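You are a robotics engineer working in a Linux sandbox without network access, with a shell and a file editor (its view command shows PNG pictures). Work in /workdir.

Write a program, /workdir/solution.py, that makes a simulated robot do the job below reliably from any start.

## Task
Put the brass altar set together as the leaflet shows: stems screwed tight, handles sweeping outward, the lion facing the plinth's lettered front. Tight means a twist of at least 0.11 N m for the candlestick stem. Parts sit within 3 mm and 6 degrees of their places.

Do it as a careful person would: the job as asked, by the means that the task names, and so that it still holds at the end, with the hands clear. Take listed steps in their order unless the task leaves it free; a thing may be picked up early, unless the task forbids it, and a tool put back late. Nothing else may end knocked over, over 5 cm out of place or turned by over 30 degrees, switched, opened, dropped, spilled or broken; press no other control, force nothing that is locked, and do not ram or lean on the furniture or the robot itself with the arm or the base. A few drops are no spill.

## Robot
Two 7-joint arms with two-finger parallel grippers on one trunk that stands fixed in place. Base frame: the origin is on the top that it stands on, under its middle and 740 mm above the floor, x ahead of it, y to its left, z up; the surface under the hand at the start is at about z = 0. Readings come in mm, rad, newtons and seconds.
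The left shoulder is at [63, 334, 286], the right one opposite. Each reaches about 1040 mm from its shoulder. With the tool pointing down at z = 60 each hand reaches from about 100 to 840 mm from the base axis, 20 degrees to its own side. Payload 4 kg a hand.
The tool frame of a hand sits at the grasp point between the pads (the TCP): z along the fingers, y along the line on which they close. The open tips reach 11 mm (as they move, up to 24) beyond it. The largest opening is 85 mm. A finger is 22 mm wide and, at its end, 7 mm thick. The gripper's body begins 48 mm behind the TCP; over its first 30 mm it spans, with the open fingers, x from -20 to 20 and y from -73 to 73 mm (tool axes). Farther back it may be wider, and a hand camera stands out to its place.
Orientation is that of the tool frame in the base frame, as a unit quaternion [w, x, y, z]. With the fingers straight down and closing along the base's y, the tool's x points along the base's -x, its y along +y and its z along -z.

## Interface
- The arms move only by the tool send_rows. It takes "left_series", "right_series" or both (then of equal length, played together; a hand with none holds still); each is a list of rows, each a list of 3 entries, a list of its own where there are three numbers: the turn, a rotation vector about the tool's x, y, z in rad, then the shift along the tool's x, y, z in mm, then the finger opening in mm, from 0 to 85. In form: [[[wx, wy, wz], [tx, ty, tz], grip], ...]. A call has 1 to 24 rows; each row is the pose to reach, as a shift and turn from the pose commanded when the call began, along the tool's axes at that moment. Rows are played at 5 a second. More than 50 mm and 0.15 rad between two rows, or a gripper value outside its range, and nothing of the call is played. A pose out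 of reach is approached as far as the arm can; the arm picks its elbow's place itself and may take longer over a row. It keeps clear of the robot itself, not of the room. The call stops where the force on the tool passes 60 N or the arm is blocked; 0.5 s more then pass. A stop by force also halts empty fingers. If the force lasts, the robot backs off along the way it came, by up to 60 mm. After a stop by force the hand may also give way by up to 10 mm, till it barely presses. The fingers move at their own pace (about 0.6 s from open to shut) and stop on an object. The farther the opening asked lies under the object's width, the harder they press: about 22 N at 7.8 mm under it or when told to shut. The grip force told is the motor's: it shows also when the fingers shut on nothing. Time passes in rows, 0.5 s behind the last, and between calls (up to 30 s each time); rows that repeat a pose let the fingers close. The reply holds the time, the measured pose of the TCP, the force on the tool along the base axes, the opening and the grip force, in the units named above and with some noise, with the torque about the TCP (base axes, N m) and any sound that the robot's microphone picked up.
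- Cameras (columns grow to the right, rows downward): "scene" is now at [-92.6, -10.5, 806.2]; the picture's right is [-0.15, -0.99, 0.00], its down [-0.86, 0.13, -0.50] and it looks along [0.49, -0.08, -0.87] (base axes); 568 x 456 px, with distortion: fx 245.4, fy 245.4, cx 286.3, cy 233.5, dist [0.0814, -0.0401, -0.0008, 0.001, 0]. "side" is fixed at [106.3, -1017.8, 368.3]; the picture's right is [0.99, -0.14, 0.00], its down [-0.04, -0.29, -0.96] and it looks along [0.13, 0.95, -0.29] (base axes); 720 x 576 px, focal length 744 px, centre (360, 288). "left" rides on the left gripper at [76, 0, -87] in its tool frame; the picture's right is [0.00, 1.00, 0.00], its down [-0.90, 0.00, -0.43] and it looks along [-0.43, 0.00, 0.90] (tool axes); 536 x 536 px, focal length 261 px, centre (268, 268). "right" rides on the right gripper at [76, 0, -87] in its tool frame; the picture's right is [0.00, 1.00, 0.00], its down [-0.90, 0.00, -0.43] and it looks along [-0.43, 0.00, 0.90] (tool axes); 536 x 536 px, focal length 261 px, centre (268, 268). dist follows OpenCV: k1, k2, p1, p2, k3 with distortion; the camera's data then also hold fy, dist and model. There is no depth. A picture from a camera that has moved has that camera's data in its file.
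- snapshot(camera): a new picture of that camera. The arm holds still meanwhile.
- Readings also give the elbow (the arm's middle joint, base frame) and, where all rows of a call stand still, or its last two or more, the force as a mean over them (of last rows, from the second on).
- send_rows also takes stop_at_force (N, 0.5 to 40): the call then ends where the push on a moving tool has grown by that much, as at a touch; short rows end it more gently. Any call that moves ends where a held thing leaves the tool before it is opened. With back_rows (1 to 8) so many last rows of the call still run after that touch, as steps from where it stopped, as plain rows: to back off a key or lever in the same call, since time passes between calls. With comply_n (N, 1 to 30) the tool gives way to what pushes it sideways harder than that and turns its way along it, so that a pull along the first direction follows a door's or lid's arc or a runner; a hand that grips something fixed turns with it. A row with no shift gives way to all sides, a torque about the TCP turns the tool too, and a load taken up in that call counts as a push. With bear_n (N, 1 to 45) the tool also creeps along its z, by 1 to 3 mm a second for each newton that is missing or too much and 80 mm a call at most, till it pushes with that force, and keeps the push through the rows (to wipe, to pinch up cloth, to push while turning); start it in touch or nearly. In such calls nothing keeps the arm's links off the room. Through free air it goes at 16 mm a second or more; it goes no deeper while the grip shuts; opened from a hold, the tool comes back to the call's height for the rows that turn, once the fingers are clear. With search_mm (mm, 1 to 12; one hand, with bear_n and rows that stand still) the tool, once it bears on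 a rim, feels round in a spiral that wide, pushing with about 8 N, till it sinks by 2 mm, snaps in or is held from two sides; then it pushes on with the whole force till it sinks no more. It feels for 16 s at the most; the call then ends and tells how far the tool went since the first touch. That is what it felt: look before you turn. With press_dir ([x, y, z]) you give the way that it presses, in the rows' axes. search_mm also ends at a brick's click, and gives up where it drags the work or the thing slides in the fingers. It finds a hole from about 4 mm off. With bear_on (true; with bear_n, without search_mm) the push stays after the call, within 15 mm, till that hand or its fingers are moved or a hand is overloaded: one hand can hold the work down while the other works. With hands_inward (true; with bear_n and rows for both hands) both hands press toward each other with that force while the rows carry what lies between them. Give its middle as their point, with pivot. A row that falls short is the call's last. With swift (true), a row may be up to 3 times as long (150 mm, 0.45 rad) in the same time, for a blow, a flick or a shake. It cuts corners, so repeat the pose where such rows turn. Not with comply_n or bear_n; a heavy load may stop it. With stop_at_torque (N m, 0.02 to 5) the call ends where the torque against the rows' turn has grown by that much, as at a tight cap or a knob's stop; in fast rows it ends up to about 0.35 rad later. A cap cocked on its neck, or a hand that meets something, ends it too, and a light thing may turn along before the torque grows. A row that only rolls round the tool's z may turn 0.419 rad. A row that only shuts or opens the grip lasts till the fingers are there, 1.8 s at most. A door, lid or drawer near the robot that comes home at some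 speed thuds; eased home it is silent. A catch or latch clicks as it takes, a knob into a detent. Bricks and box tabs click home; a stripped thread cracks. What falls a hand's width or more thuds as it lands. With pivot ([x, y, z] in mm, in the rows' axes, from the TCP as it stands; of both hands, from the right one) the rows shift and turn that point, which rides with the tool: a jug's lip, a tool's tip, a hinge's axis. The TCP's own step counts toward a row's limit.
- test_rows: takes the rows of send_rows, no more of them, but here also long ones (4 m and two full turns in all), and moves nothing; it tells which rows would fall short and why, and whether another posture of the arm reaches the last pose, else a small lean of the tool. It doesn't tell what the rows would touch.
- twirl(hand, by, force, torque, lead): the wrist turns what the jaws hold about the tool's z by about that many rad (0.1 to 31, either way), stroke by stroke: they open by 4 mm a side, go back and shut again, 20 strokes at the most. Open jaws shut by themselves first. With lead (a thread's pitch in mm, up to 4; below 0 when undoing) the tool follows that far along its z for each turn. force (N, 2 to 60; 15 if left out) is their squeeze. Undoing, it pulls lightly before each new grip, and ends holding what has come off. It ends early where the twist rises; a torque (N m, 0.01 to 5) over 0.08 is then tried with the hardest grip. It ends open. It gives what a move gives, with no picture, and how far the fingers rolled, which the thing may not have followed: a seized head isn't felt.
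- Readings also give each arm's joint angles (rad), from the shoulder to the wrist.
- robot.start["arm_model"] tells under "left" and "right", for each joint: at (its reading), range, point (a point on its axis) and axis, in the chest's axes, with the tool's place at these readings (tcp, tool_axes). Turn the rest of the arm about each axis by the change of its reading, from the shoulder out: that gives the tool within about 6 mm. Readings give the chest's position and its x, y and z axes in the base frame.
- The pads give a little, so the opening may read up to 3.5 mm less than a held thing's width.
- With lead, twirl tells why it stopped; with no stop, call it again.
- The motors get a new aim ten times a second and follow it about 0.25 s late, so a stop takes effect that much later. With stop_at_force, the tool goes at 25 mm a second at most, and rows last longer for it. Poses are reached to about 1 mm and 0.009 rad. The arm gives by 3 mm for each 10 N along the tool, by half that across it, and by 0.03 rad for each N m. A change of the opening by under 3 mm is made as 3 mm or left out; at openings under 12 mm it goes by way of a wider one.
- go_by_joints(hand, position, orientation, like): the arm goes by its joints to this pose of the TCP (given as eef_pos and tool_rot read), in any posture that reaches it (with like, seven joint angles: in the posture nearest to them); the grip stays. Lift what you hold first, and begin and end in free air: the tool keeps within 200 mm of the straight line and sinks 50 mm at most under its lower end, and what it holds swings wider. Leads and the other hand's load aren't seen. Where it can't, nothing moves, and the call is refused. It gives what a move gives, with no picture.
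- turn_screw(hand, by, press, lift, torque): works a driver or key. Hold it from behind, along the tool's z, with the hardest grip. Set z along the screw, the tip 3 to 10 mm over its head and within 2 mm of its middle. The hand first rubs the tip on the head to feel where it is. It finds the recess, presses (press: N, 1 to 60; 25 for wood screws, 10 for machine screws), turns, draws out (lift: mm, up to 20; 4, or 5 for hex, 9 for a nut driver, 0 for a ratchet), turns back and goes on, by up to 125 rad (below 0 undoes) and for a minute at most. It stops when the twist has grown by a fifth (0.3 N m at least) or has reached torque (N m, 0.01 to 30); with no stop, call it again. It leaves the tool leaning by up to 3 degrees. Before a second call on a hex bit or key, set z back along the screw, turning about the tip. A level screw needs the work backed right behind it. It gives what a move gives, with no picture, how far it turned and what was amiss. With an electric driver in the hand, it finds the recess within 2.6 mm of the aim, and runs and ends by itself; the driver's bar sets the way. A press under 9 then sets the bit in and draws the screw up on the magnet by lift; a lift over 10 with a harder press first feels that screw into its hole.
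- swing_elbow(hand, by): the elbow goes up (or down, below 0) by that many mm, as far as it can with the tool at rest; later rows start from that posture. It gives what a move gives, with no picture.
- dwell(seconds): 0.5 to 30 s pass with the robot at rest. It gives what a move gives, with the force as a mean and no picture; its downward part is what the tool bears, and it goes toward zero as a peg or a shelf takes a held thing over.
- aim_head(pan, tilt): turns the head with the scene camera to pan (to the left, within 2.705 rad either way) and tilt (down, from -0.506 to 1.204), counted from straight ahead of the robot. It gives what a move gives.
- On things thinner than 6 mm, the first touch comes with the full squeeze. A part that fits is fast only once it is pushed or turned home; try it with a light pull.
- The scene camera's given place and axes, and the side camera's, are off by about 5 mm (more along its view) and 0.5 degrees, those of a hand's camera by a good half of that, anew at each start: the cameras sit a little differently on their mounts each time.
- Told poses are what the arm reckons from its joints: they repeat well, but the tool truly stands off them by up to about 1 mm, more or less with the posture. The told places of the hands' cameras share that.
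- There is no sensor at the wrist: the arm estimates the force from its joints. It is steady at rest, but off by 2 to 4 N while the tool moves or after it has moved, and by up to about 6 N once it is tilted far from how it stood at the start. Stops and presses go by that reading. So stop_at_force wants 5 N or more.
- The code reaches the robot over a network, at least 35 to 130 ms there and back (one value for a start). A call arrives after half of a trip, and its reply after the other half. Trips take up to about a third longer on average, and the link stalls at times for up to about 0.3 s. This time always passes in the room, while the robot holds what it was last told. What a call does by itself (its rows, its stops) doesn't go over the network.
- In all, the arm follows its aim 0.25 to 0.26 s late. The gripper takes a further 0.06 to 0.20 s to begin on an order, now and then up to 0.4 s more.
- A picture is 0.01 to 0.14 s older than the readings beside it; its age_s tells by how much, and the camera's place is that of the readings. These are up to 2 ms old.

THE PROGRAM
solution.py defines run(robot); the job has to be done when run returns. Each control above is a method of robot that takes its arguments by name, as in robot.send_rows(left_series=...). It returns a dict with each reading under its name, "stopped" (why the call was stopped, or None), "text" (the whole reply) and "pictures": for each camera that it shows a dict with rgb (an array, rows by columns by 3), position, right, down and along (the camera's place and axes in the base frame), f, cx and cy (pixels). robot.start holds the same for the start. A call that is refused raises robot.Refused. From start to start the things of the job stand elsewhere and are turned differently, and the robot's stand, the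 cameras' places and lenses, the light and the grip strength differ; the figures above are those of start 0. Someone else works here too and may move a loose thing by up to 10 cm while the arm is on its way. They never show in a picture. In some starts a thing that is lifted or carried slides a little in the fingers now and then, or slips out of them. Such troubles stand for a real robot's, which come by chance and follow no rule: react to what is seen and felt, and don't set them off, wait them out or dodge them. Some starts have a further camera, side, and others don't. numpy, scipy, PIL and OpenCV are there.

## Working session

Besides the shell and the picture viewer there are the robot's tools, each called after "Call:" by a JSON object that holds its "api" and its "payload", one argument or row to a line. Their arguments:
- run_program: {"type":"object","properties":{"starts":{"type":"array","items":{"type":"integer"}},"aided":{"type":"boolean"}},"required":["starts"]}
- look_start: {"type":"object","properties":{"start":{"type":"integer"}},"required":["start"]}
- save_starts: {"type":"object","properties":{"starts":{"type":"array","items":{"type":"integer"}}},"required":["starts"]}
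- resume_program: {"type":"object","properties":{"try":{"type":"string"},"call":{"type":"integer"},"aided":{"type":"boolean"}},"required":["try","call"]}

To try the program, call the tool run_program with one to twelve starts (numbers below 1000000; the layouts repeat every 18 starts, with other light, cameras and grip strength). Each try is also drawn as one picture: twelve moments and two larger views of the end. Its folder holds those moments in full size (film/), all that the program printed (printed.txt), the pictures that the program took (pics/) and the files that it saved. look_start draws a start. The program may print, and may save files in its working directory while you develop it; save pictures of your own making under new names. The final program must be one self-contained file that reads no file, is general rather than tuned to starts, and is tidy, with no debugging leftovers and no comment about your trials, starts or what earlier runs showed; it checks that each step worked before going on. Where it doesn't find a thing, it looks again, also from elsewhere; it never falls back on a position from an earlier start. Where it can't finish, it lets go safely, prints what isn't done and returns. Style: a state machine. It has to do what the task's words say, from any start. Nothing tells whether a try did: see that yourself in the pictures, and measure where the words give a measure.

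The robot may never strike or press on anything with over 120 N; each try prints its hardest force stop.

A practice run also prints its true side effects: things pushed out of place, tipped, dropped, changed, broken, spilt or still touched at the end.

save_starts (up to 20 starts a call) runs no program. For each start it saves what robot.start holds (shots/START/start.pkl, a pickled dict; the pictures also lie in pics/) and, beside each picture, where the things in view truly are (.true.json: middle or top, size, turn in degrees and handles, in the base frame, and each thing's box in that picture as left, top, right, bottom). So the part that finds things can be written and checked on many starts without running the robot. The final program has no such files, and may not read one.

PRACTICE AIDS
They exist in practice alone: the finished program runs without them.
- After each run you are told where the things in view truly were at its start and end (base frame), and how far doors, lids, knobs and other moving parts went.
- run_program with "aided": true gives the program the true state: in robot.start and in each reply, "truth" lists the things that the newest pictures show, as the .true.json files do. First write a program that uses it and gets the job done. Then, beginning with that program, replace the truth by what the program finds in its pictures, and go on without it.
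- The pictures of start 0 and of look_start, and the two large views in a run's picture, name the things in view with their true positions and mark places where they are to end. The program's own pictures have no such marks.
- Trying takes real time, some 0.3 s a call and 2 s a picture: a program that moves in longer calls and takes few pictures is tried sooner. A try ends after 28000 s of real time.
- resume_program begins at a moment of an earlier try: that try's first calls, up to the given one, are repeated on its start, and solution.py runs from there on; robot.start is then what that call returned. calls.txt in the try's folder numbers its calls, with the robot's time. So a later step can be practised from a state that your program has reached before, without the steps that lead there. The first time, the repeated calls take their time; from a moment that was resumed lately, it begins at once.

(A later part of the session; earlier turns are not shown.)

```bash
cd /workdir && cat src/e_motion.py src/f_plan.py
```

```text
# ---------------------------------------------------------------- obstacles and arms

FLIGHT_HEIGHT, CARRY_HEIGHT, CARRY_MARGIN = 335.0, 28.0, 20.0
POLE = np.array([-5.0, 0.0])


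class Setback(Exception):
    """A step didn't go as it should; the part is looked for and taken again."""


def column(x, y, radius, bottom, top):
    a, z = np.meshgrid(np.arange(0, 2 * np.pi, 16 / radius), np.arange(bottom, top, 16))
    return np.c_[x + radius * np.cos(a.ravel()), y + radius * np.sin(a.ravel()), z.ravel()]


class Gripper:
    """The hand at one opening, with what it holds, for measuring gaps to clouds of points."""

    def __init__(self, opening, load=None):
        boxes = hand_boxes(opening)
        if load is not None:
            boxes.append((load.local @ pose(load.shape.middle), (load.shape.high - load.shape.low) / 2))
        self.frames = np.array([T for T, _ in boxes])
        self.halves = np.array([half for _, half in boxes])
        signs = np.array(list(itertools.product((-1, 1), repeat=3)))
        self.corners = np.vstack([place(T, signs * half) for T, half in boxes])
        self.low, self.high = self.corners.min(0), self.corners.max(0)

    def gap(self, tool, cloud, limit=40.0):
        """The smallest gap to the points, up to limit."""
        local = place(inverse(tool), cloud)
        local = local[((local > self.low - limit) & (local < self.high + limit)).all(1)]
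        if not len(local):
            return limit
        inside = (local[None] - self.frames[:, None, :3, 3]) @ self.frames[:, :3, :3]
        return min(limit, norm(np.maximum(np.abs(inside) - self.halves[:, None], 0)).min())

    def lowest(self, tool, skip=0):
        """The height of the lowest corner, leaving out so many of the first boxes."""
        return (self.corners[8 * skip:] @ tool[2, :3]).min() + tool[2, 3]


class Arm:
    """One arm: its readings, its reach, and the calls that move it. It is the base of the thing that it holds."""

    bases = ()

    def __init__(self, robot, name):
        self.robot, self.name = robot, name
        model, chest = robot.start["arm_model"][name], np.array(robot.start["chest position"])
        joints = np.array(model["point"])
        self.shoulder = chest + [*joints[0, :2], joints[1, 2]]
        self.upper, self.fore, self.wrist = norm(np.diff([*joints[[1, 3, 5]], model["tcp"]], axis=0))
        self.signs = np.resize([np.sign(np.dot(model["axis"][6], model["tool_axes"][2])), 1], 7)
        self.side = np.sign(self.shoulder[1])
        self.read(robot.start)
        self.aim, self.opening = self.T, 85.0
        self.mount, self.offsets, self.parked = np.eye(4), [], False

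    def read(self, reply):
        def value(key):
            return np.array(reply[f"{self.name}_{key}"], float)

        self.T = pose(value("eef_pos"), Rotation.from_quat(np.roll(value("tool_rot"), -1)).as_matrix())
        self.joints, self.elbow, self.force, self.torque = map(value, ("joint angles", "elbow", "force", "torque"))
        self.width, self.squeeze = float(value("gripper_width")), float(value("grip_force"))
        self.stopped = reply["stopped"]
        self.short = any("out of reach" in key for key in reply)

    def look(self):
        """A picture from the hand's camera. Its pose also gives the tool's more finely than the readings do."""
        picture = self.robot.snapshot(camera=self.name)["pictures"][self.name]
        self.offsets.append(picture["position"] - (self.T @ CAMERA)[:3, 3])
        picture = dict(picture, position=picture["position"] - np.median(self.offsets, axis=0))
        self.T = camera_pose(picture) @ inverse(CAMERA)
        return View(picture, self.mount, hand_screens(self.T, self.width))

    def rows(self, poses, opening):
        rows, turn = [], np.zeros(3)
        for step in inverse(self.aim) @ np.array(poses):
            short = turn_of(step)
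            turn = min(short, short - 2 * np.pi * unit(short), key=lambda vector: norm(vector - turn))
            rows.append([turn.tolist(), step[:3, 3].tolist(), float(opening)])
        return {f"{self.name}_series": rows}

    def play(self, poses, opening=None, **options):
        """Send one call of rows; tells whether it ran to its end."""
        self.opening = self.opening if opening is None else opening
        self.parked = False
        reply = self.robot.send_rows(**self.rows(poses, self.opening), **options)
        self.read(reply)
        yielded = "now the measured one" in reply["text"] or self.short or self.stopped
        self.aim = self.T if yielded or distance(self.T, poses[-1]) > 6 else poses[-1]
        return not (self.stopped or self.short)

    def follow(self, path, step=32.0, turn=0.13, **options):
        """Go through poses in even rows; tells whether the last was reached without a stop."""
        poses = subdivide([self.aim, *path], step, turn)
        return all(self.play(poses[i:i + 22], **options) for i in range(0, len(poses), 22))

    def move(self, path, **options):
        if not self.follow(path, **options):
            raise Setback(f"the {self.name} hand was stopped: {self.stopped or 'out of reach'}")

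    def rise(self):
        if self.aim[2, 3] < FLIGHT_HEIGHT - 1:
            self.follow([raised(self.aim, FLIGHT_HEIGHT)])

    def set_fingers(self, opening):
        self.play([self.aim] * 5, float(np.clip(opening, 0, 85)))

    def twirl(self, by, torque, lead):
        """Turn what the fingers hold along a thread; gives how far they rolled."""
        reply = self.robot.twirl(hand=self.name, by=by, force=20, torque=torque, lead=lead)
        self.read(reply)
        self.aim, self.opening = self.T, self.width
        return reply["fingers rolled"]

    def can_follow(self, path):
        """Ask the controller whether it would get through these poses."""
        poses = [path[i] for i in np.unique(np.linspace(0, len(path) - 1, 24).round().astype(int))]
        try:
            return "fall short" not in self.robot.test_rows(**self.rows(poses, self.opening))["text"]
        except self.robot.Refused:
            return False

    def posture(self, position, way):
        """With the elbow up: the first six joint angles, the wrist's span, and the tool's axes with the last at 0."""
        wrist = position - self.wrist * way
        span = norm(wrist - self.shoulder)
        out = (wrist - self.shoulder) / span
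        bearing = np.arctan2(out[1], out[0])
        corners = np.arccos(np.clip([(self.upper ** 2 + span ** 2 - self.fore ** 2) / (2 * self.upper * span),
                                     (span ** 2 - self.upper ** 2 - self.fore ** 2) / (2 * self.upper * self.fore)], -1, 1))
        lift, elbow = np.arccos(out[2]) - corners[0], corners[1]
        forearm = about_z(bearing) @ about_y(lift + elbow)
        x, y, z = way @ forearm
        twist, bend = np.arctan2(y, x), np.arccos(np.clip(z, -1, 1))
        axes = forearm @ about_z(twist) @ about_y(bend) * [-1, -1, 1]
        return np.array([-bearing, lift, 0, elbow, twist, bend]), span, axes

    def before(self, y, roll):
        """A pose high up before the robot, as near to y as is easy, with the tool down and the wrist at a roll."""
        position = np.array([340, self.side * np.clip(self.side * y, -150, 600), FLIGHT_HEIGHT])
        return pose(position, self.posture(position, -UP)[2]) @ spin(z=roll)

    def angles(self, tool):
        """The joint angles of that posture, as a left arm counts them, and the wrist's span from the shoulder."""
        angles, span, axes = self.posture(tool[:3, 3], tool[:3, 2])
        return np.append(angles, yaw_of(axes.T @ tool[:3, :3])), span

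    def strain(self, tool):
        """A cost for nearing the arm's limits, or the head's pole with its links; infinite beyond them."""
        (*_, twist, bend, roll), span = self.angles(tool)
        wrist, pole = (tool[:3, 3] - self.wrist * tool[:3, 2] - self.shoulder)[:2], POLE - self.shoulder[:2]
        room = norm(pole - wrist * np.clip(pole @ wrist / (wrist @ wrist), 0, 1))
        if not (250 < span < self.upper + self.fore - 6 and bend < 1.98 and abs(twist) < 2.4 and abs(roll) < 2.9 and room > 85):
            return np.inf
        excess = np.array([(285 - span) / 40, (span - 680) / 50, (0.4 - bend) / 0.3, (bend - 1.8) / 0.2,
                           (abs(roll) - 2.3) / 0.5, (125 - room) / 25])
        return (np.maximum(excess, 0) ** 2).sum() + 0.02 * roll ** 2 + 0.3 * (span / 700) ** 2

    def arc(self, start, end, bow=0.0):
        """Poses from start to end that lead the wrist round the shoulder and keep its roll within range."""
        def polar(T):
            x, y, _ = T[:3, 3] - self.wrist * T[:3, 2] - self.shoulder
            return np.array([np.hypot(x, y), np.arctan2(y, x), T[2, 3], self.angles(T)[0][6]])

        a, b = polar(start), polar(end)
        tilt = swing(start[:3, 2], end[:3, 2])
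        count = int(max(distance(start, end) / 35, abs(b[3] - a[3]) / 0.2, abs(b[1] - a[1]) / 0.12, norm(tilt) / 0.12)) + 1
        poses = []
        for t in np.arange(1, count) / count:
            radius, bearing, height, roll = a + t * (b - a) - [bow * np.sin(np.pi * t), 0, 0, 0]
            way = Rotation.from_rotvec(t * tilt).apply(start[:3, 2])
            position = self.shoulder + [radius * np.cos(bearing), radius * np.sin(bearing), 0] + self.wrist * way
            position[2] = height
            poses.append(pose(position, self.posture(position, way)[2]) @ spin(z=roll))
        return poses + [end]

    def fly(self, goal):
        """Go by the joints to a pose high above the table, ending with the elbow up; tells whether it got there."""
        self.rise()
        quaternion = np.roll(Rotation.from_matrix(goal[:3, :3]).as_quat(), 1)
        self.read(self.robot.go_by_joints(hand=self.name, position=goal[:3, 3].tolist(), orientation=quaternion.tolist(),
                                          like=(self.signs * self.angles(goal)[0]).tolist()))
        arrived = distance(self.T, goal) < 6 and not self.stopped
        self.aim, self.parked = goal if arrived else self.T, False
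        return arrived


def subdivide(path, step, turn):
    """The poses of a path after its first, with more put in so that no step is too long."""
    poses = []
    for A, B in zip(path, path[1:]):
        rotation = turn_of(inverse(A) @ B)
        count = int(max(distance(A, B) / step, norm(rotation) / turn)) + 1
        poses += [pose(A[:3, 3] + t * (B - A)[:3, 3], (A @ pose(turn=t * rotation))[:3, :3])
                  for t in np.arange(1, count + 1) / count]
    return poses


def raised(T, height, way=UP):
    """A pose brought up to a height along a direction."""
    return pose(way * max(0.0, height - T[2, 3]) / max(way[2], 0.5)) @ T


def routes(arm, start, end, gripper, cloud, margins):
    """Free paths from start to end: up, round the shoulder and down, else by way of a high pose before the robot.

    Those that keep the first of the margins come first, and of them the lowest.
    """
    def gap(T):
        return min(gripper.gap(T, cloud), gripper.lowest(T))

    def free(path, wanted):
        return all(np.isfinite(arm.strain(T)) for T in path) and all(gap(T) >= wanted(T) for T in path)

    @functools.cache
    def top(index, height):
        T = (start, end)[index]
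        least = min(8.0, gap(T) - 0.5)
        tops = (raised(T, height, way) for way in (unit(UP - T[:3, 2]), UP, -T[:3, 2]))
        return next((top for top in tops if free(subdivide([T, top], 20, 1), lambda _: least)), None)

    def bridges(pairs, margin):
        for A, B in pairs:
            if A is not None and B is not None:
                ends = [(T, gap(T) - 0.5) for T in (A, B)]
                for bow in (0, 90, -90)[:1 if distance(A, B) < 120 else 3]:
                    over = arm.arc(A, B, bow)
                    if free(over, lambda T: min(margin, *(least + 0.2 * distance(T, stop) for stop, least in ends))):
                        yield [A, *over]

    floor = min(start[2, 3], end[2, 3])
    heights = (floor, *np.arange(floor // 50 * 50 + 50, 420, 50))
    rolls = [arm.angles(T)[0][6] for T in (start, end)]
    hubs = [arm.before((start[1, 3] + end[1, 3]) / 2, roll) for roll in (np.mean(rolls), *rolls)]
    for margin in margins:
        for path in bridges(((top(0, height), top(1, height)) for height in heights), margin):
            yield [*path, end]
        for hub in hubs:
            first = next(bridges(((top(0, height), hub) for height in heights), margin), None)
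            second = next(bridges(((hub, top(1, height)) for height in heights), margin), None)
            if first and second:
                yield [*first, *second[1:], end]


def low_routes(arm, start, end, gripper, cloud):
    """Free paths on which a load keeps level and low, round things rather than over them, in case it slips.

    The lanes beside the straight line are searched, for the load turning the short way round and then the long way.
    """
    def allowed(T):
        return min(CARRY_MARGIN, *(least + 0.25 * norm((T - stop)[:2, 3]) for stop, least in ends))

    def cleared(T):
        T, wanted = lifted(T, CARRY_HEIGHT - gripper.lowest(T)), allowed(T)
        while T[2, 3] < FLIGHT_HEIGHT and (lack := wanted - gripper.gap(T, cloud, wanted)) > 0:
            T = lifted(T, lack + 5)
        return T if T[2, 3] < FLIGHT_HEIGHT and np.isfinite(arm.strain(T)) else None

    def extended(cost, path, T):
        return cost + distance(path[-1], T) * max(gripper.lowest(path[-1]), gripper.lowest(T)) ** 2, [*path, T]

    ends = [(T, gripper.gap(T, cloud) - 0.5) for T in (start, end)]
    way, tilt = (end - start)[:3, 3], swing(start[:3, :3] @ end[2, :3], UP)
    aside, short = 30 * unit(np.cross(UP, way)), yaw_of(end @ inverse(pose(turn=tilt) @ start))
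    for yaw in (short, short - 2 * np.pi * np.sign(short)):
        count = int(max(norm(way) / 25, abs(yaw) / 0.2, norm(tilt) / 0.15)) + 2
        lanes = {0: (0.0, [start])}
        for i in range(1, count + 1):
            t, width, before, lanes = i / count, min(6, 2 * i, 2 * (count - i)), lanes, {}
            turn = (spin(z=t * yaw) @ pose(turn=t * tilt) @ start)[:3, :3]
            for lane in range(-width, width + 1):
                feeders = [before[other] for other in before if abs(other - lane) <= 2]
                T = None if not feeders else end if i == count else cleared(pose(start[:3, 3] + t * way + lane * aside, turn))
                if T is not None:
                    lanes[lane] = min((extended(*feeder, T) for feeder in feeders), key=lambda entry: entry[0])
        for _, poses in lanes.values():
            path = [start, *(raised(T, max(U[2, 3] for U in poses[max(i - 1, 0):i + 2])) for i, T in enumerate(poses)), end]
            if all(gripper.gap(T, cloud) > 0.6 * allowed(T) for T in subdivide(path, 12, 0.1)):
                yield path[1:]


def viewpoints(arm, spot, reach, cloud):
    """Three poses, if there are such, from which the hand's camera sees a spot from sides as different as can be."""
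    def spread(choice):
        sights = unit(np.array([(T @ CAMERA)[:3, 3] for T in choice]) - spot)
        return norm(sights - np.roll(sights, 1, 0)).prod()

    hand = Gripper(arm.width)
    for back in reach + np.array([0, 50, 100]):
        poses = [pose(spot, (0, 0, bearing)) @ TOOL_DOWN @ spin(y=-pitch) @ shift(z=-back)
                 for bearing in np.arange(12) * np.pi / 6 for pitch in (0, 0.45)]
        poses = [T for T in poses if arm.strain(T) < 1.2 and hand.gap(T, cloud) > 22]
        if len(poses) >= 6:
            return sorted(max(itertools.combinations(poses, 3), key=spread), key=lambda T: arm.angles(T)[0][6])
    return []

# ---------------------------------------------------------------- seats, grasps and the choice among them

SPARE = 14.0                # how much wider than a part the fingers open
STAND_OFFS = (90, 35, 0)    # how far back from a grasp the hand looks at the part
HOVERS = (32, 12)           # how far over a seat's entry the hand looks at it
RETREAT = 40                # how far it draws back from a part that it has let go
TURNS = [spin(z=angle) for angle in np.arange(24) * np.pi / 12]
ALL_ROUND, ACROSS = np.arange(12) * np.pi / 6, (-np.pi / 2, np.pi / 2)

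# Where a part can be held: the point between the pads, the width there, how far the tips may pass that point, the
# bearings of the hand about the part's z (at 0 the fingers close along its y), its largest pitch, and a cost.
HOLDS = {
    "urn": [((0, 0, 100.5), 52, 17, ALL_ROUND, 1.6, 0)],
    "handle": [((2, 0, 34), 12, 27, (0, np.pi), 1.6, 0), ((-1.5, 0, 21), 15.7, 6, ACROSS, 1.6, 2)],
    "lid": [((0, -1.5, 52), 18.7, 24, ACROSS, 1.6, 0), ((0, 0, 7.6), 53, 8, ALL_ROUND, 1.6, 2)],
    "stem": [((0, 0, 75), 21.8, 11, (0,), 0, 0), ((0, 0, 37), 27, 9, (0,), 2.7, 0)],
    "pan": [((0, 0, 8.5), 54, 6.5, (0,), 1.3, 0), ((0, 0, 6), 54, 6, (0,), 3.2, 1)],
    "socket": [((0, 0, 25), 26.8, 12, (0,), 3.2, 0)],
}

# The tilts (degrees) at which a part is set down for a better grasp, best first; from a slight one it rights itself.
STAGES = {"urn": (0, 90), "handle": (), "lid": (0, 25), "stem": (0,), "pan": (0, 65), "socket": (0, 86)}


class Seat:
    """A place for a part: at an offset from the thing in another seat, or on the table if there is none.

    The part enters it from above, depth mm before it is home. If it is free, the part may face any way.
    """

    def __init__(self, kind, under=None, offset=np.eye(4), depth=0.0, free=False, cost=0.0):
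        self.kind, self.under, self.offset, self.depth, self.cost = kind, under, offset, depth, cost
        self.turns = TURNS if free else TURNS[:1]
        self.threaded = kind == "stem" and under is not None
        self.part, self.tried, self.tight = None, False, False

    @property
    def T(self):
        return self.offset if self.under is None else self.under.part.T @ self.offset

    def holds(self, part):
        """Whether a part sits in it, within what the task allows."""
        off = inverse(self.T) @ part.T
        angle = lean_of(off) if self.kind in ROUND else norm(turn_of(off))
        return norm(part.middle - place(self.T, part.shape.middle)) < 2.5 and angle < 0.09


def altar_seats(plinth):
    """The seats of the parts, in the leaflet's order."""
    urn = Seat("urn", plinth, shift(z=PLINTH_TOP - PIN_LENGTH), PIN_LENGTH)
    handles = [Seat("handle", urn, spin(z=turn) @ shift(LUG_X, 0, LUG_TOP), TENON_LENGTH) for turn in (0, np.pi)]
    lid = Seat("lid", urn, shift(z=URN_TOP - PLUG_LENGTH), PLUG_LENGTH)
    stems = [Seat("stem", plinth, shift(x, 0, FOOT_TOP), STUD_LENGTH, True) for x in (-FOOT_X, FOOT_X)]
    pans = [Seat("pan", stem, shift(z=STEM_SHOULDER), PEG_LENGTH, True) for stem in stems]
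    sockets = [Seat("socket", pan, shift(z=PAN_FLOOR), PEG_LENGTH - PAN_FLOOR, True) for pan in pans]
    return [urn, *handles, lid, *stems, *pans, *sockets]


class Grasp:
    """A pose of the tool in a part's frame, the point of the part between the pads, and its width there."""

    def __init__(self, T, point, width, cost):
        self.T, self.point, self.width, self.cost = T, point, width, cost
        self.shut, self.open = gripper(width), gripper(width + SPARE)
        self.coaxial = T[2, 2] < -0.999 and norm(T[:2, 3]) < 0.1


@functools.cache
def gripper(opening):
    return Gripper(opening)


@functools.cache
def grasps(kind):
    """The grasps of a part in which only the pads touch it. Deep ones cost least, those with a pad's corner most."""
    cloud, found = SHAPES[kind].cloud, []
    for point, width, depth, bearings, most, cost in HOLDS[kind]:
        pitches = np.arange(-(most // 0.26), most // 0.26 + 1) * 0.26
        bites = [(depth, 0, 0), (0.6 * depth, 0, 0.3), (3, 0, 0.8), (5, -6.5, 1.2), (5, 6.5, 1.2), (3, -7.5, 2), (3, 7.5, 2)]
        for bearing, pitch, (past, aside, surcharge) in itertools.product(bearings, pitches, bites):
            T = pose(point, (0, 0, bearing)) @ TOOL_DOWN @ spin(y=pitch) @ shift(aside, 0, past - tip_reach(width))
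            if gripper(width + 1.5).gap(T, cloud, 1) > 0.2 and gripper(width + SPARE).gap(T, cloud, 4) > 3:
                found.append(Grasp(T, point, width, cost + surcharge))
    return found


def cheapest(options, surcharge):
    """The cost and the result of the cheapest option. Each is a pair of a cost and an item; surcharge gives the
    rest of an item's cost and its result, and is only asked for items that can still win."""
    best = (np.inf, None)
    for cost, item in sorted(options, key=lambda option: option[0]):
        if cost >= best[0]:
            break
        more, result = surcharge(item)
        if cost + more < best[0]:
            best = (cost + more, result)
    return best


def effort(arm, tool):
    lean = np.pi - lean_of(tool)
    return np.inf if lean > 1.15 else arm.strain(tool) + 1.5 * lean ** 2


def tightness(arm, grasp, tool, cloud, stand_off, swivel=False):
    """A cost for how near the hand comes to things, open on its own line and shut on the vertical."""
    checks = [(grasp.open, tool @ shift(z=-share * stand_off)) for share in (0, 0.25, 0.55, 1)]
    checks += [(grasp.shut, lifted(tool, height)) for height in (0, 25, 55)]
    if grasp.shut.lowest(tool) < 1.2 or not all(np.isfinite(arm.strain(T)) for _, T in checks):
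        return np.inf
    if swivel:
        checks += [(grasp.open, tool @ turn) for turn in TURNS[::2]]
    gap = 14.0
    for hand, T in checks:
        gap = hand.gap(T, cloud, gap)
        if gap < 2:
            return np.inf
    return ((14 - gap) / 8) ** 2 + (max(0.0, 20 - grasp.open.lowest(tool, 2)) / 15) ** 2 * 0.2


def landings(arm, grasp, grip, seats):
    """The options, with their costs, for bringing a part to one of the seats; grip is the tool's pose on the part."""
    places = [(seat, turn) for seat in seats if grasp.coaxial or not seat.threaded for turn in seat.turns]
    return [(seat.cost + effort(arm, seat.T @ turn @ grip), (seat, turn)) for seat, turn in places]


def best_landing(arm, grasp, grip, options, cloud):
    """The cost of the best of these options, and its seat with the part's turn in it."""
    def surcharge(landing):
        seat, turn = landing
        return tightness(arm, grasp, seat.T @ turn @ grip, cloud, RETREAT, seat.threaded), landing

    return cheapest(options, surcharge)


class Job:
    """One move of a part: the arm, the grasp, the tool's pose on the part, and the seats that it may go to."""

    def __init__(self, arm, part, grasp, grip, seats):
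        self.arm, self.part, self.grasp, self.grip, self.seats = arm, part, grasp, grip, seats
        self.seat, self.turn, self.tries, self.given_up = None, None, 0, False
        self.key = (arm.name, part.kind, *np.round(self.pick[:3, 1:3] * 2).ravel())

    @property
    def pick(self):
        return self.part.T @ self.grip

    @property
    def held(self):
        return self.part.base is self.arm

    @property
    def height(self):
        """How far the part is above its place in the seat."""
        return self.part.T[2, 3] - self.seat.T[2, 3]

    def over(self, height):
        """The tool's pose with the held part so high over its seat's entry."""
        return lifted(self.seat.T @ self.turn @ inverse(self.part.local), self.seat.depth + height)

    def choose_seat(self, cloud):
        """Take the best seat for the way that the part now sits in the fingers; tells whether there is one."""
        grip = inverse(self.part.local)
        landing = best_landing(self.arm, self.grasp, grip, landings(self.arm, self.grasp, grip, self.seats), cloud)[1]
        self.seat, self.turn = landing or (None, None)
        return landing is not None


def best_job(arms, part, seats, cloud_for, setbacks):
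    """The cost of the best way to take a part to one of the seats, and that job. Ways that went wrong cost more."""
    def surcharge(option):
        floor, arm, grasp, picks, lands = option
        pick, job = cheapest(picks, lambda job: (tightness(arm, grasp, job.pick, clouds[arm], STAND_OFFS[0]), job))
        land = best_landing(arm, grasp, grasp.T, lands, clouds[arm])[0] if job else np.inf
        return pick + land - floor, job

    options, clouds = [], {arm: cloud_for(arm, part) for arm in arms}
    for arm, grasp in itertools.product(arms, grasps(part.kind)):
        grips = [turn @ grasp.T for turn in (TURNS if part.kind in ROUND else TURNS[:1])]
        jobs = [Job(arm, part, grasp, grip, seats) for grip in grips if abs((part.T @ grip)[2, 1]) < 0.3]
        picks = [(effort(arm, job.pick) + 5 * job.pick[2, 1] ** 2 + 1.5 * setbacks[job.key], job) for job in jobs]
        floor = min((cost for cost, _ in picks), default=np.inf)
        if np.isfinite(floor):
            lands = landings(arm, grasp, grasp.T, seats)
            floor += min((cost for cost, _ in lands), default=np.inf)
            options.append((floor + grasp.cost, (floor, arm, grasp, picks, lands)))
    return cheapest(options, surcharge)


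def stages(part):
    """The poses in which a part may be set down on the table, best first; if it lies tipped over, also as it is."""
    x, y, _ = -part.T[2, :3]
    tilt, bearing = np.degrees([lean_of(part.T), np.arctan2(y, x)])
    return rests(part.kind, (*STAGES[part.kind], tilt), (bearing,)) if tilt > 20 else rests(part.kind, STAGES[part.kind])


def table_seats(part, rest, arms, cloud, count=8):
    """Places on the table for a part in such a pose, where there is room to take it up again from over its top."""
    tilt = lean_of(rest)
    around, upright, seats = cKDTree(cloud), tilt < 0.01, []
    for x, y, turn in itertools.product(range(180, 421, 30), range(-450, 451, 30), TURNS[:1] if upright else TURNS[::2]):
        T = shift(x, y) @ turn @ rest
        middle, way = place(T, part.shape.middle), -(turn @ spin(y=min(tilt / 2, 0.95)))[:3, 2]
        room = around.query([middle, middle - 110 * way, middle - 220 * way])[0] - [part.shape.radius, 50, 50]
        if room.min() > 10:
            ease = min(effort(arm, pose(middle, arm.posture(middle, way)[2])) for arm in arms)
            cost = 2 * ease + norm(part.middle[:2] - (x, y)) / 500 + (max(0.0, 60 - room.min()) / 40) ** 2
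            seats.append(Seat(part.kind, offset=T, free=upright, cost=cost))
    chosen = []
    for seat in sorted(seats, key=lambda seat: seat.cost):
        if len(chosen) < count and np.isfinite(seat.cost) and all(distance(seat.T, other.T) > 70 for other in chosen):
            chosen.append(seat)
    return chosen
```

```bash
cd /workdir && cat src/g_assembly.py
```

```text
# ---------------------------------------------------------------- the state machine

SWEEPS = [((320, 520), (330, 310), (310, 100)), ((230, 580), (390, 430), (390, 190), (270, 30))]
NUDGES = (0, 0, 1.3, -1.3, 2.6, -2.6)
TWIST, THREAD_PITCH, THREAD_LENGTH = 0.17, 1.0, 4.0
MOST_STATES, MOST_SETBACKS, MOST_SURVEYS, MOST_INSPECTIONS = 500, 20, 8, 3


def upright(x, y, z, yaw):
    return pose((x, y, z), (0, 0, yaw)) @ TOOL_DOWN


class Assembly:
    """Each state is a method that does one step, checks it, and gives the next state."""

    def __init__(self, robot):
        self.robot = robot
        self.arms = [Arm(robot, name) for name in HANDS]
        self.plinth = Seat("plinth")
        self.seats = altar_seats(self.plinth)
        self.leaflets, self.loose, self.stand = [], [], None
        self.views, self.spot, self.job, self.calibrated = [], None, None, False
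        self.surveys, self.inspections, self.setbacks = 0, 0, collections.Counter()

    def run(self):
        state = self.begin
        for _ in range(MOST_STATES):
            try:
                state = state()
            except (Setback, self.robot.Refused) as trouble:
                print(f"{state.__name__}: {trouble}")
                self.setbacks[self.job and self.job.key] += 1
                state = self.recover
            if state is None:
                break
        self.finish()

    # ------------------------------------------------------------ what is known

    @property
    def things(self):
        seated = [seat.part for seat in (self.plinth, *self.seats)]
        return [thing for thing in (*seated, self.stand, *self.loose, *self.leaflets) if thing]

    @property
    def open_seats(self):
        return [seat for seat in self.seats if seat.part is None]

    @property
    def missing(self):
        """The kinds of the parts that are neither in their seats nor known to lie anywhere."""
        wanted = collections.Counter(seat.kind for seat in self.open_seats)
        return list((wanted - collections.Counter(part.kind for part in self.loose)).elements())

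    def cloud(self, arm, without=None):
        """Points on all that an arm's hand has to keep off: the things, the head's pole, and both arms' columns."""
        clouds = [place(thing.T, thing.shape.cloud) for thing in besides(self.things, without)]
        for other in self.arms:
            clouds += [column(*other.shoulder[:2], 48, 0, 190),
                       column(*other.shoulder[:2], 62, 190, 345 if other is arm else 750)]
        return np.vstack([*clouds, column(*POLE, 60, 0, 800)])

    def locate(self, thing, views):
        """Fit a thing to the pictures, beginning with what it stands on; tells how well they bear it out."""
        root = [thing, *thing.bases][-1]
        if root.level:
            root.T = lifted(root.T, -root.bottom)
        if root in self.loose:
            return evidence(thing, views, self.things)
        for seat in self.seats:
            if seat.part:
                seat.part.T = seat.T
        share = fit(root, views, ON_TABLE, COARSE, self.things)
        return share if thing is root else fit(thing, views, IN_PLACE, FINE, self.things)

    def judge(self, seat, views):
        """Note a part that the pictures show in an open seat: as done if it is home, else as loose."""
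        self.loose = [part for part in self.loose if part.kind != seat.kind or distance(part.T, seat.T) > 20]
        part = detect_seated(seat, views, self.things)
        if part and seat.holds(part) and seat.tight == seat.threaded:
            seat.part = Thing(seat.kind, seat.T, seat.under.part)
        elif part:
            print(f"the {seat.kind} is in its seat, but not home")
            self.loose.append(part)
        return part is not None

    def look_at(self, seat):
        """Close pictures of a seat, with what it is on fitted to them."""
        views = self.look_around(place(seat.T, SHAPES[seat.kind].middle), 110)
        self.locate(seat.under.part, views)
        return views

    def found_in(self, seats):
        """Whether a lost part turns up in one of these seats."""
        return any(self.judge(seat, self.look_at(seat)) for seat in seats if seat.tried and seat.under.part)

    def confirmed(self, seat, views):
        part = detect_seated(seat, views, besides(self.things, seat.part))
        return part is not None and seat.holds(part)

    def measure_load(self):
        """See how the part sits in the fingers; gives the picture, with the part screened off."""
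        job, view = self.job, self.job.arm.look()
        share = detect_load(job.part, job.grasp.point, view, self.things)
        if job.arm.width < 3 or (share < 0.25 and not job.given_up):
            raise Setback(f"the {job.part.kind} has slipped")
        view.screens.append(Thing(job.part.kind, job.part.T))
        return view

    # ------------------------------------------------------------ getting about

    def fly(self, arm, goal):
        """Go high over everything to a goal; a hand that is down among the things first finds its way out."""
        if arm.aim[2, 3] < 240:
            with contextlib.suppress(Setback):
                self.travel(arm, arm.before(arm.aim[1, 3], arm.angles(arm.aim)[0][6]))
        arm.fly(goal)

    def park(self, arm):
        if not arm.parked:
            self.fly(arm, upright(130, 700 * arm.side, 400, np.pi + 1.2 * arm.side))
            arm.parked = True

    def make_ready(self, arm, goal):
        """Clear the other arm away, and bring this one high up on the way to a goal, with its elbow up."""
        self.park(*besides(self.arms, arm))
        self.fly(arm, arm.before(goal[1, 3], arm.angles(goal)[0][6]))

    def travel(self, arm, goal, load=None):
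        task = (arm, arm.aim, goal, Gripper(arm.width, load), self.cloud(arm))
        ways = itertools.chain(low_routes(*task), routes(*task, (25, 12))) if load else routes(*task, (20, 12))
        for path in itertools.islice(ways, 8):
            if arm.can_follow(path):
                return arm.move(path, step=20 if load else 32)
        raise Setback("no free way")

    def look_around(self, spot, reach):
        """Pictures of a spot from several sides, by the arm that is at work if it can get there."""
        for arm in sorted(self.arms, key=lambda arm: arm.parked):
            goals, views = viewpoints(arm, spot, reach, self.cloud(arm)), []
            if goals and arm.parked:
                self.make_ready(arm, goals[0])
            for goal in goals:
                self.travel(arm, goal)
                views.append(arm.look())
            if views:
                return views
        raise Setback("no place to look from")

    # ------------------------------------------------------------ states: finding things

    def begin(self):
        for arm in self.arms:
            arm.rise()
        return self.survey

    def survey(self):
        """Look over the whole table with both hands, from other places each time, and find the plinth."""
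        self.job, self.views = None, []
        self.surveys += 1
        if self.surveys > MOST_SURVEYS:
            return None
        for arm, other in (self.arms, self.arms[::-1]):
            self.park(other)
            for x, y in SWEEPS[(self.surveys - 1) % len(SWEEPS)]:
                self.fly(arm, upright(x, arm.side * y, FLIGHT_HEIGHT, np.pi) @ spin(y=0.2))
                self.views.append(arm.look())
        T = detect_plinth(self.views, [seat.part for seat in self.seats if seat.part])
        if T is None:
            return self.survey
        self.plinth.part = self.plinth.part or Thing("plinth", T)
        self.plinth.part.T = T
        return self.identify if self.calibrated else self.calibrate

    def calibrate(self):
        """Find how the cameras sit on their mounts from views of the plinth, and where the leaflets stand."""
        plinth = self.plinth.part
        for arm in self.arms:
            self.park(arm)
        self.robot.aim_head(pan=0.0, tilt=1.0)
        overview = View(self.robot.snapshot(camera="scene")["pictures"]["scene"])
        fit(Thing("plinth", plinth.T), [overview], FIXED, COARSE, mount=overview.mount)
        self.leaflets = detect_leaflets(overview)
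        for arm in self.arms:
            position, cloud = np.array([min(plinth.T[0, 3], 340), plinth.T[1, 3], 170]), self.cloud(arm)
            middle = pose(position, arm.posture(position, -UP)[2])
            goals = [goal for goal in (middle @ spin(z=roll) for roll in (-2.4, -0.8, 0.8, 2.4))
                     if np.isfinite(arm.strain(goal)) and gripper(85.0).gap(goal, cloud) > 15]
            self.make_ready(arm, goals[0] if goals else middle)
            for goal in goals:
                self.travel(arm, goal)
                self.views.append(arm.look())
            fit(Thing("plinth", plinth.T), [view for view in self.views if view.mount is arm.mount],
                (*ON_TABLE[:5], 1e-4), COARSE + FINE, mount=arm.mount)
        fit(plinth, self.views, ON_TABLE, COARSE)
        self.calibrated = True
        return self.identify

    def examine(self):
        """Take a close look round the spot where a part was put down or lost."""
        self.job = None
        if self.found_in(seat for seat in self.open_seats if seat.under.part and norm((seat.T[:3, 3] - self.spot)[:2]) < 45):
            return self.choose
        self.views = self.look_around(self.spot, 150)
        plinth = self.plinth.part
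        if norm((self.spot - plinth.middle)[:2]) < 200 and self.locate(plinth, self.views) < 0.35:
            return self.survey
        return self.identify

    def identify(self):
        """Bring what is known of the loose parts up to date with the latest pictures."""
        views, untouched = self.views, not any(seat.tried for seat in self.seats) and not self.setbacks
        gone = [thing for thing in (self.stand, *self.loose)
                if thing and thing.base is None and contrast(thing, views, self.things) < 0.3]
        self.loose = [part for part in self.loose if part not in gone and part.base is None]
        if self.stand in gone:
            self.stand = None
        wanted = self.missing * untouched + ["rack", "stand"] * (self.stand is None)
        for thing in detect(views, wanted, self.things, LAID_OUT):
            if thing.kind in self.missing:
                self.loose.append(thing)
            elif self.stand is None:
                self.stand = Thing("stand", thing.T)
        if self.stand:
            self.loose += detect_handles(self.stand, views, self.things, 0.55)[:self.missing.count("handle")]
        self.loose += detect(views, self.missing, self.things, ANYHOW)
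        return self.choose

    # ------------------------------------------------------------ states: taking a part

    def choose(self):
        """Plan the next move: a part to its seat if the hand can get there, else to a handier pose on the table."""
        self.job = None
        if not self.open_seats:
            return self.inspect
        if self.setbacks.total() > MOST_SETBACKS:
            return None
        kind = self.open_seats[0].kind
        seats = [seat for seat in self.open_seats if seat.kind == kind]
        parts = [part for part in self.loose if part.kind == kind]
        if not parts:
            print(f"no {kind} found; looking again")
            return self.choose if self.found_in(seats) else self.survey
        pairs = [(part, seat) for part in parts for seat in seats if kind == "handle" or lean_of(part.T) < 0.3]
        begun = [(part, seat) for part, seat in pairs if distance(part.T, seat.T) < 20]
        self.job = self.direct_job(begun or pairs) or self.staging_job(parts)
        if self.job is None:
            raise Setback(f"no way to take the {kind}")
        return self.approach

    def direct_job(self, pairs):
        """The best job for one of these pairs of a part and a seat, counting what the other part will then cost."""
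        def with_sequel(job):
            start, job.part.T = job.part.T, job.seats[0].T
            costs = [self.plan(part, [seat])[0] for part, seat in pairs if part is not job.part and seat not in job.seats]
            job.part.T = start
            return min(*costs, 10.0) if costs else 0.0, job

        return cheapest([self.plan(part, [seat]) for part, seat in pairs], with_sequel)[1]

    def staging_job(self, parts):
        """The job that puts one of the parts on the table in the best pose that the hand can give it."""
        ranked = [(rank, part, rest) for part in parts for rank, rest in enumerate(stages(part))]
        for _, part, rest in sorted(ranked, key=lambda entry: entry[0]):
            job = self.plan(part, table_seats(part, rest, self.arms, self.cloud(self.arms[0], part)))[1]
            if job:
                return job
        return None

    def plan(self, part, seats):
        return best_job(self.arms, part, seats, self.cloud, self.setbacks)

    def approach(self):
        """Close in on the part, looking at it on the way; it may have been moved meanwhile."""
        job, arm, part = self.job, self.job.arm, self.job.part
        planned, views = job.pick, []
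        self.make_ready(arm, planned)
        arm.set_fingers(job.grasp.width + SPARE)
        for back in STAND_OFFS:
            if views:
                arm.move([job.pick @ shift(z=-back)], step=5, stop_at_force=8)
            else:
                self.travel(arm, job.pick @ shift(z=-back))
            views.append(arm.look())
            if part.base is None and len(views) == 1:
                settle(part, views, self.things, 0.06)
            if self.locate(part, views) < 0.4:
                raise Setback(f"the {part.kind} is not where it was")
            if distance(job.pick, planned) > 10 or norm(turn_of(inverse(planned) @ job.pick)) > 0.3:
                arm.move([arm.aim @ shift(z=back - STAND_OFFS[0])])
                return self.choose
        arm.move([job.pick], step=2, stop_at_force=8)
        return self.grasp

    def grasp(self):
        """Shut the fingers on the part and lift it."""
        job, arm, part = self.job, self.job.arm, self.job.part
        job.seat, job.turn = job.seats[0], np.eye(4)
        if job.seat.threaded and distance(part.T, job.seat.T) < STUD_LENGTH - 1.5:
            return self.screw
        arm.set_fingers(0)
        if not -4.5 < arm.width - job.grasp.width < 2.5:
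            raise Setback(f"the fingers shut at {arm.width:.1f} mm on the {part.kind}")
        self.loose.remove(part)
        part.put(part.T, arm)
        part.local = shift(y=-(part.local @ job.grip)[1, 3]) @ part.local
        arm.move([lifted(arm.aim, 25)], step=5, stop_at_force=25)
        self.measure_load()
        if not job.choose_seat(self.cloud(arm)):
            raise Setback(f"the {part.kind} can't be set down as it is held")
        return self.carry

    # ------------------------------------------------------------ states: putting it in

    def carry(self):
        """Bring the part over its seat."""
        job = self.job
        job.seat.tried = True
        self.travel(job.arm, job.over(HOVERS[0]), job.part)
        return self.align if job.seat.under else self.set_down

    def align(self):
        """Look at the part and its seat together, from two heights."""
        job, arm, views = self.job, self.job.arm, []
        for height in HOVERS:
            arm.follow([job.over(height)], step=5, stop_at_force=8)
            views.append(self.measure_load())
            if self.locate(job.seat.under.part, views) < 0.3:
                raise Setback(f"the {job.seat.under.kind} is not where it was")
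        return self.insert

    def lower(self, slack, nudges):
        """Lower the part till it bears on something; tells whether it is then within slack of its place.

        While it isn't, this is tried again with each nudge along the camera's line of sight, where pictures tell least.
        """
        job, arm = self.job, self.job.arm
        for nudge in nudges:
            aside = pose(nudge * unit(np.cross(arm.aim[:3, 1], UP)))
            arm.follow([raised(arm.aim, job.over(3)[2, 3]), aside @ job.over(3)], step=4, stop_at_force=8)
            arm.follow([aside @ job.over(-job.seat.depth - 4)], step=1.5, stop_at_force=6)
            if job.height > slack:
                self.measure_load()
            if job.height < slack:
                return True
        return False

    def insert(self):
        """Lower the part till it is home; if it keeps standing on the rim, feel for the hole."""
        job, arm = self.job, self.job.arm
        job.tries += 1
        slack = 2.3 + THREAD_LENGTH * job.seat.threaded
        if not self.lower(slack, NUDGES) and job.tries > 1:
            self.lower(slack, NUDGES[:1])
            arm.play([arm.aim] * 2, bear_n=10, search_mm=4, press_dir=(-arm.aim[2, :3]).tolist())
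            self.measure_load()
        if -3 < job.height < slack:
            return self.screw if job.seat.threaded else self.release
        arm.move([lifted(arm.aim, job.seat.depth + 10)], step=5, stop_at_force=25)
        if job.tries < 3:
            return self.align
        raise Setback(f"the {job.part.kind} doesn't go in")

    def screw(self):
        """Turn the stem down till it is tight. On its stud it stands by itself, so a poor hold can be mended."""
        job, arm, part, seat = self.job, self.job.arm, self.job.part, self.job.seat
        if job.held and (distance(job.pick, arm.T) > 1.5 or np.pi - lean_of(arm.T) > 0.02):
            part.put(lifted(seat.T @ job.turn, THREAD_LENGTH))
            arm.set_fingers(job.grasp.width + SPARE)
            arm.move([job.pick], step=4, stop_at_force=8)
        part.put(part.T)
        if seat.tight:
            arm.twirl(-6, 2 * TWIST, -THREAD_PITCH)
        for _ in range(5):
            arm.twirl(25, TWIST, THREAD_PITCH)
            seat.tight = "rose to the torque" in (arm.stopped or "")
            if seat.tight:
                return self.release
        raise Setback("the stem doesn't get tight")

    def set_down(self):
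        """Lower the part till it bears on the table."""
        job, arm = self.job, self.job.arm
        self.setbacks[job.key] += 1
        self.measure_load()
        self.lower(3, (0, 0))
        if not arm.stopped:
            arm.follow([lifted(arm.aim, -30)], step=1.5, stop_at_force=6)
        return self.release

    def release(self):
        """Let go and draw back."""
        job, arm, part = self.job, self.job.arm, self.job.part
        part.put(part.T)
        arm.set_fingers(max(arm.width + 6, job.grasp.width + SPARE))
        if abs(arm.squeeze) > 5:
            raise Setback(f"the fingers don't open from the {part.kind}")
        arm.move([arm.aim @ shift(z=-RETREAT)], step=8)
        self.spot = part.middle
        return self.check if job.seat.under else self.examine

    def check(self):
        """See from two sides whether the part sits where it was put."""
        job, arm, seat = self.job, self.job.arm, self.job.seat
        self.loose = [*besides(self.loose, job.part), Thing(seat.kind, seat.T)]
        views, cloud = [arm.look()], self.cloud(arm)
        aside = [lifted(arm.aim, 40) @ spin(z=roll) for roll in (1.4, -1.4)]
        self.travel(arm, min(aside, key=lambda T: arm.strain(T) - job.grasp.open.gap(T, cloud, 25)))
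        views.append(arm.look())
        self.locate(seat.under.part, views)
        if not self.judge(seat, views):
            raise Setback(f"the {seat.kind} is not where it was put")
        if seat.part is None:
            self.setbacks[job.key] += 1
        return self.choose

    # ------------------------------------------------------------ states: trouble and the end

    def recover(self):
        """Put down what is still held; else get the hand clear, and look where the part has got to."""
        job = self.job
        if job is None:
            return self.survey
        arm, part = job.arm, job.part
        if job.held:
            arm.set_fingers(0)
            if arm.width > 3:
                return self.let_go if job.given_up else self.put_back
            part.put(lifted(part.T, -part.bottom))
        self.loose = besides(self.loose, part)
        self.spot = part.middle
        arm.set_fingers(max(arm.width, job.grasp.width + SPARE))
        arm.follow([lifted(arm.aim @ shift(z=-RETREAT), 10)], step=8)
        return self.examine

    def put_back(self):
        """Find a place on the table for a part that can't go to its seat now."""
        job, arm = self.job, self.job.arm
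        job.given_up = True
        arm.follow([lifted(arm.aim, 20)], step=5, stop_at_force=25)
        self.measure_load()
        cloud = self.cloud(arm)
        for rest in stages(job.part):
            job.seats = table_seats(job.part, rest, self.arms, cloud)
            if job.choose_seat(cloud):
                return self.carry
        return self.let_go

    def let_go(self):
        """Lower the part straight down till it bears on something, and open the fingers there."""
        job, arm = self.job, self.job.arm
        job.seat = Seat(job.part.kind)
        arm.follow([lifted(arm.aim, -job.part.bottom - 10)], step=3, stop_at_force=6)
        return self.release

    def inspect(self):
        """Look the whole set over once more; a part that is not home any more is done again."""
        self.inspections += 1
        if self.inspections > MOST_INSPECTIONS:
            return None
        plinth = self.plinth.part
        views = self.look_around(plinth.middle + 70 * UP, 170)
        self.locate(plinth, views)
        for seat in self.seats:
            if not self.confirmed(seat, views) and not self.confirmed(seat, self.look_at(seat)):
                print(f"the {seat.kind} seems to be out of place")
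                self.spot = seat.part.middle
                for other in [other for other in self.seats if seat.part in (other.part, *other.part.bases)]:
                    other.part = None
                return self.examine
        return None

    def finish(self):
        """Take the hands clear, and say what is not done."""
        try:
            if self.job and self.job.held:
                self.let_go()()
            for arm in self.arms:
                self.park(arm)
        except (Setback, self.robot.Refused) as trouble:
            print(f"the hands could not be taken clear: {trouble}")
        left = [seat.kind for seat in self.open_seats]
        print(f"not in place: {', '.join(left)}" if left else "the altar set is together")


def run(robot):
    Assembly(robot).run()
```

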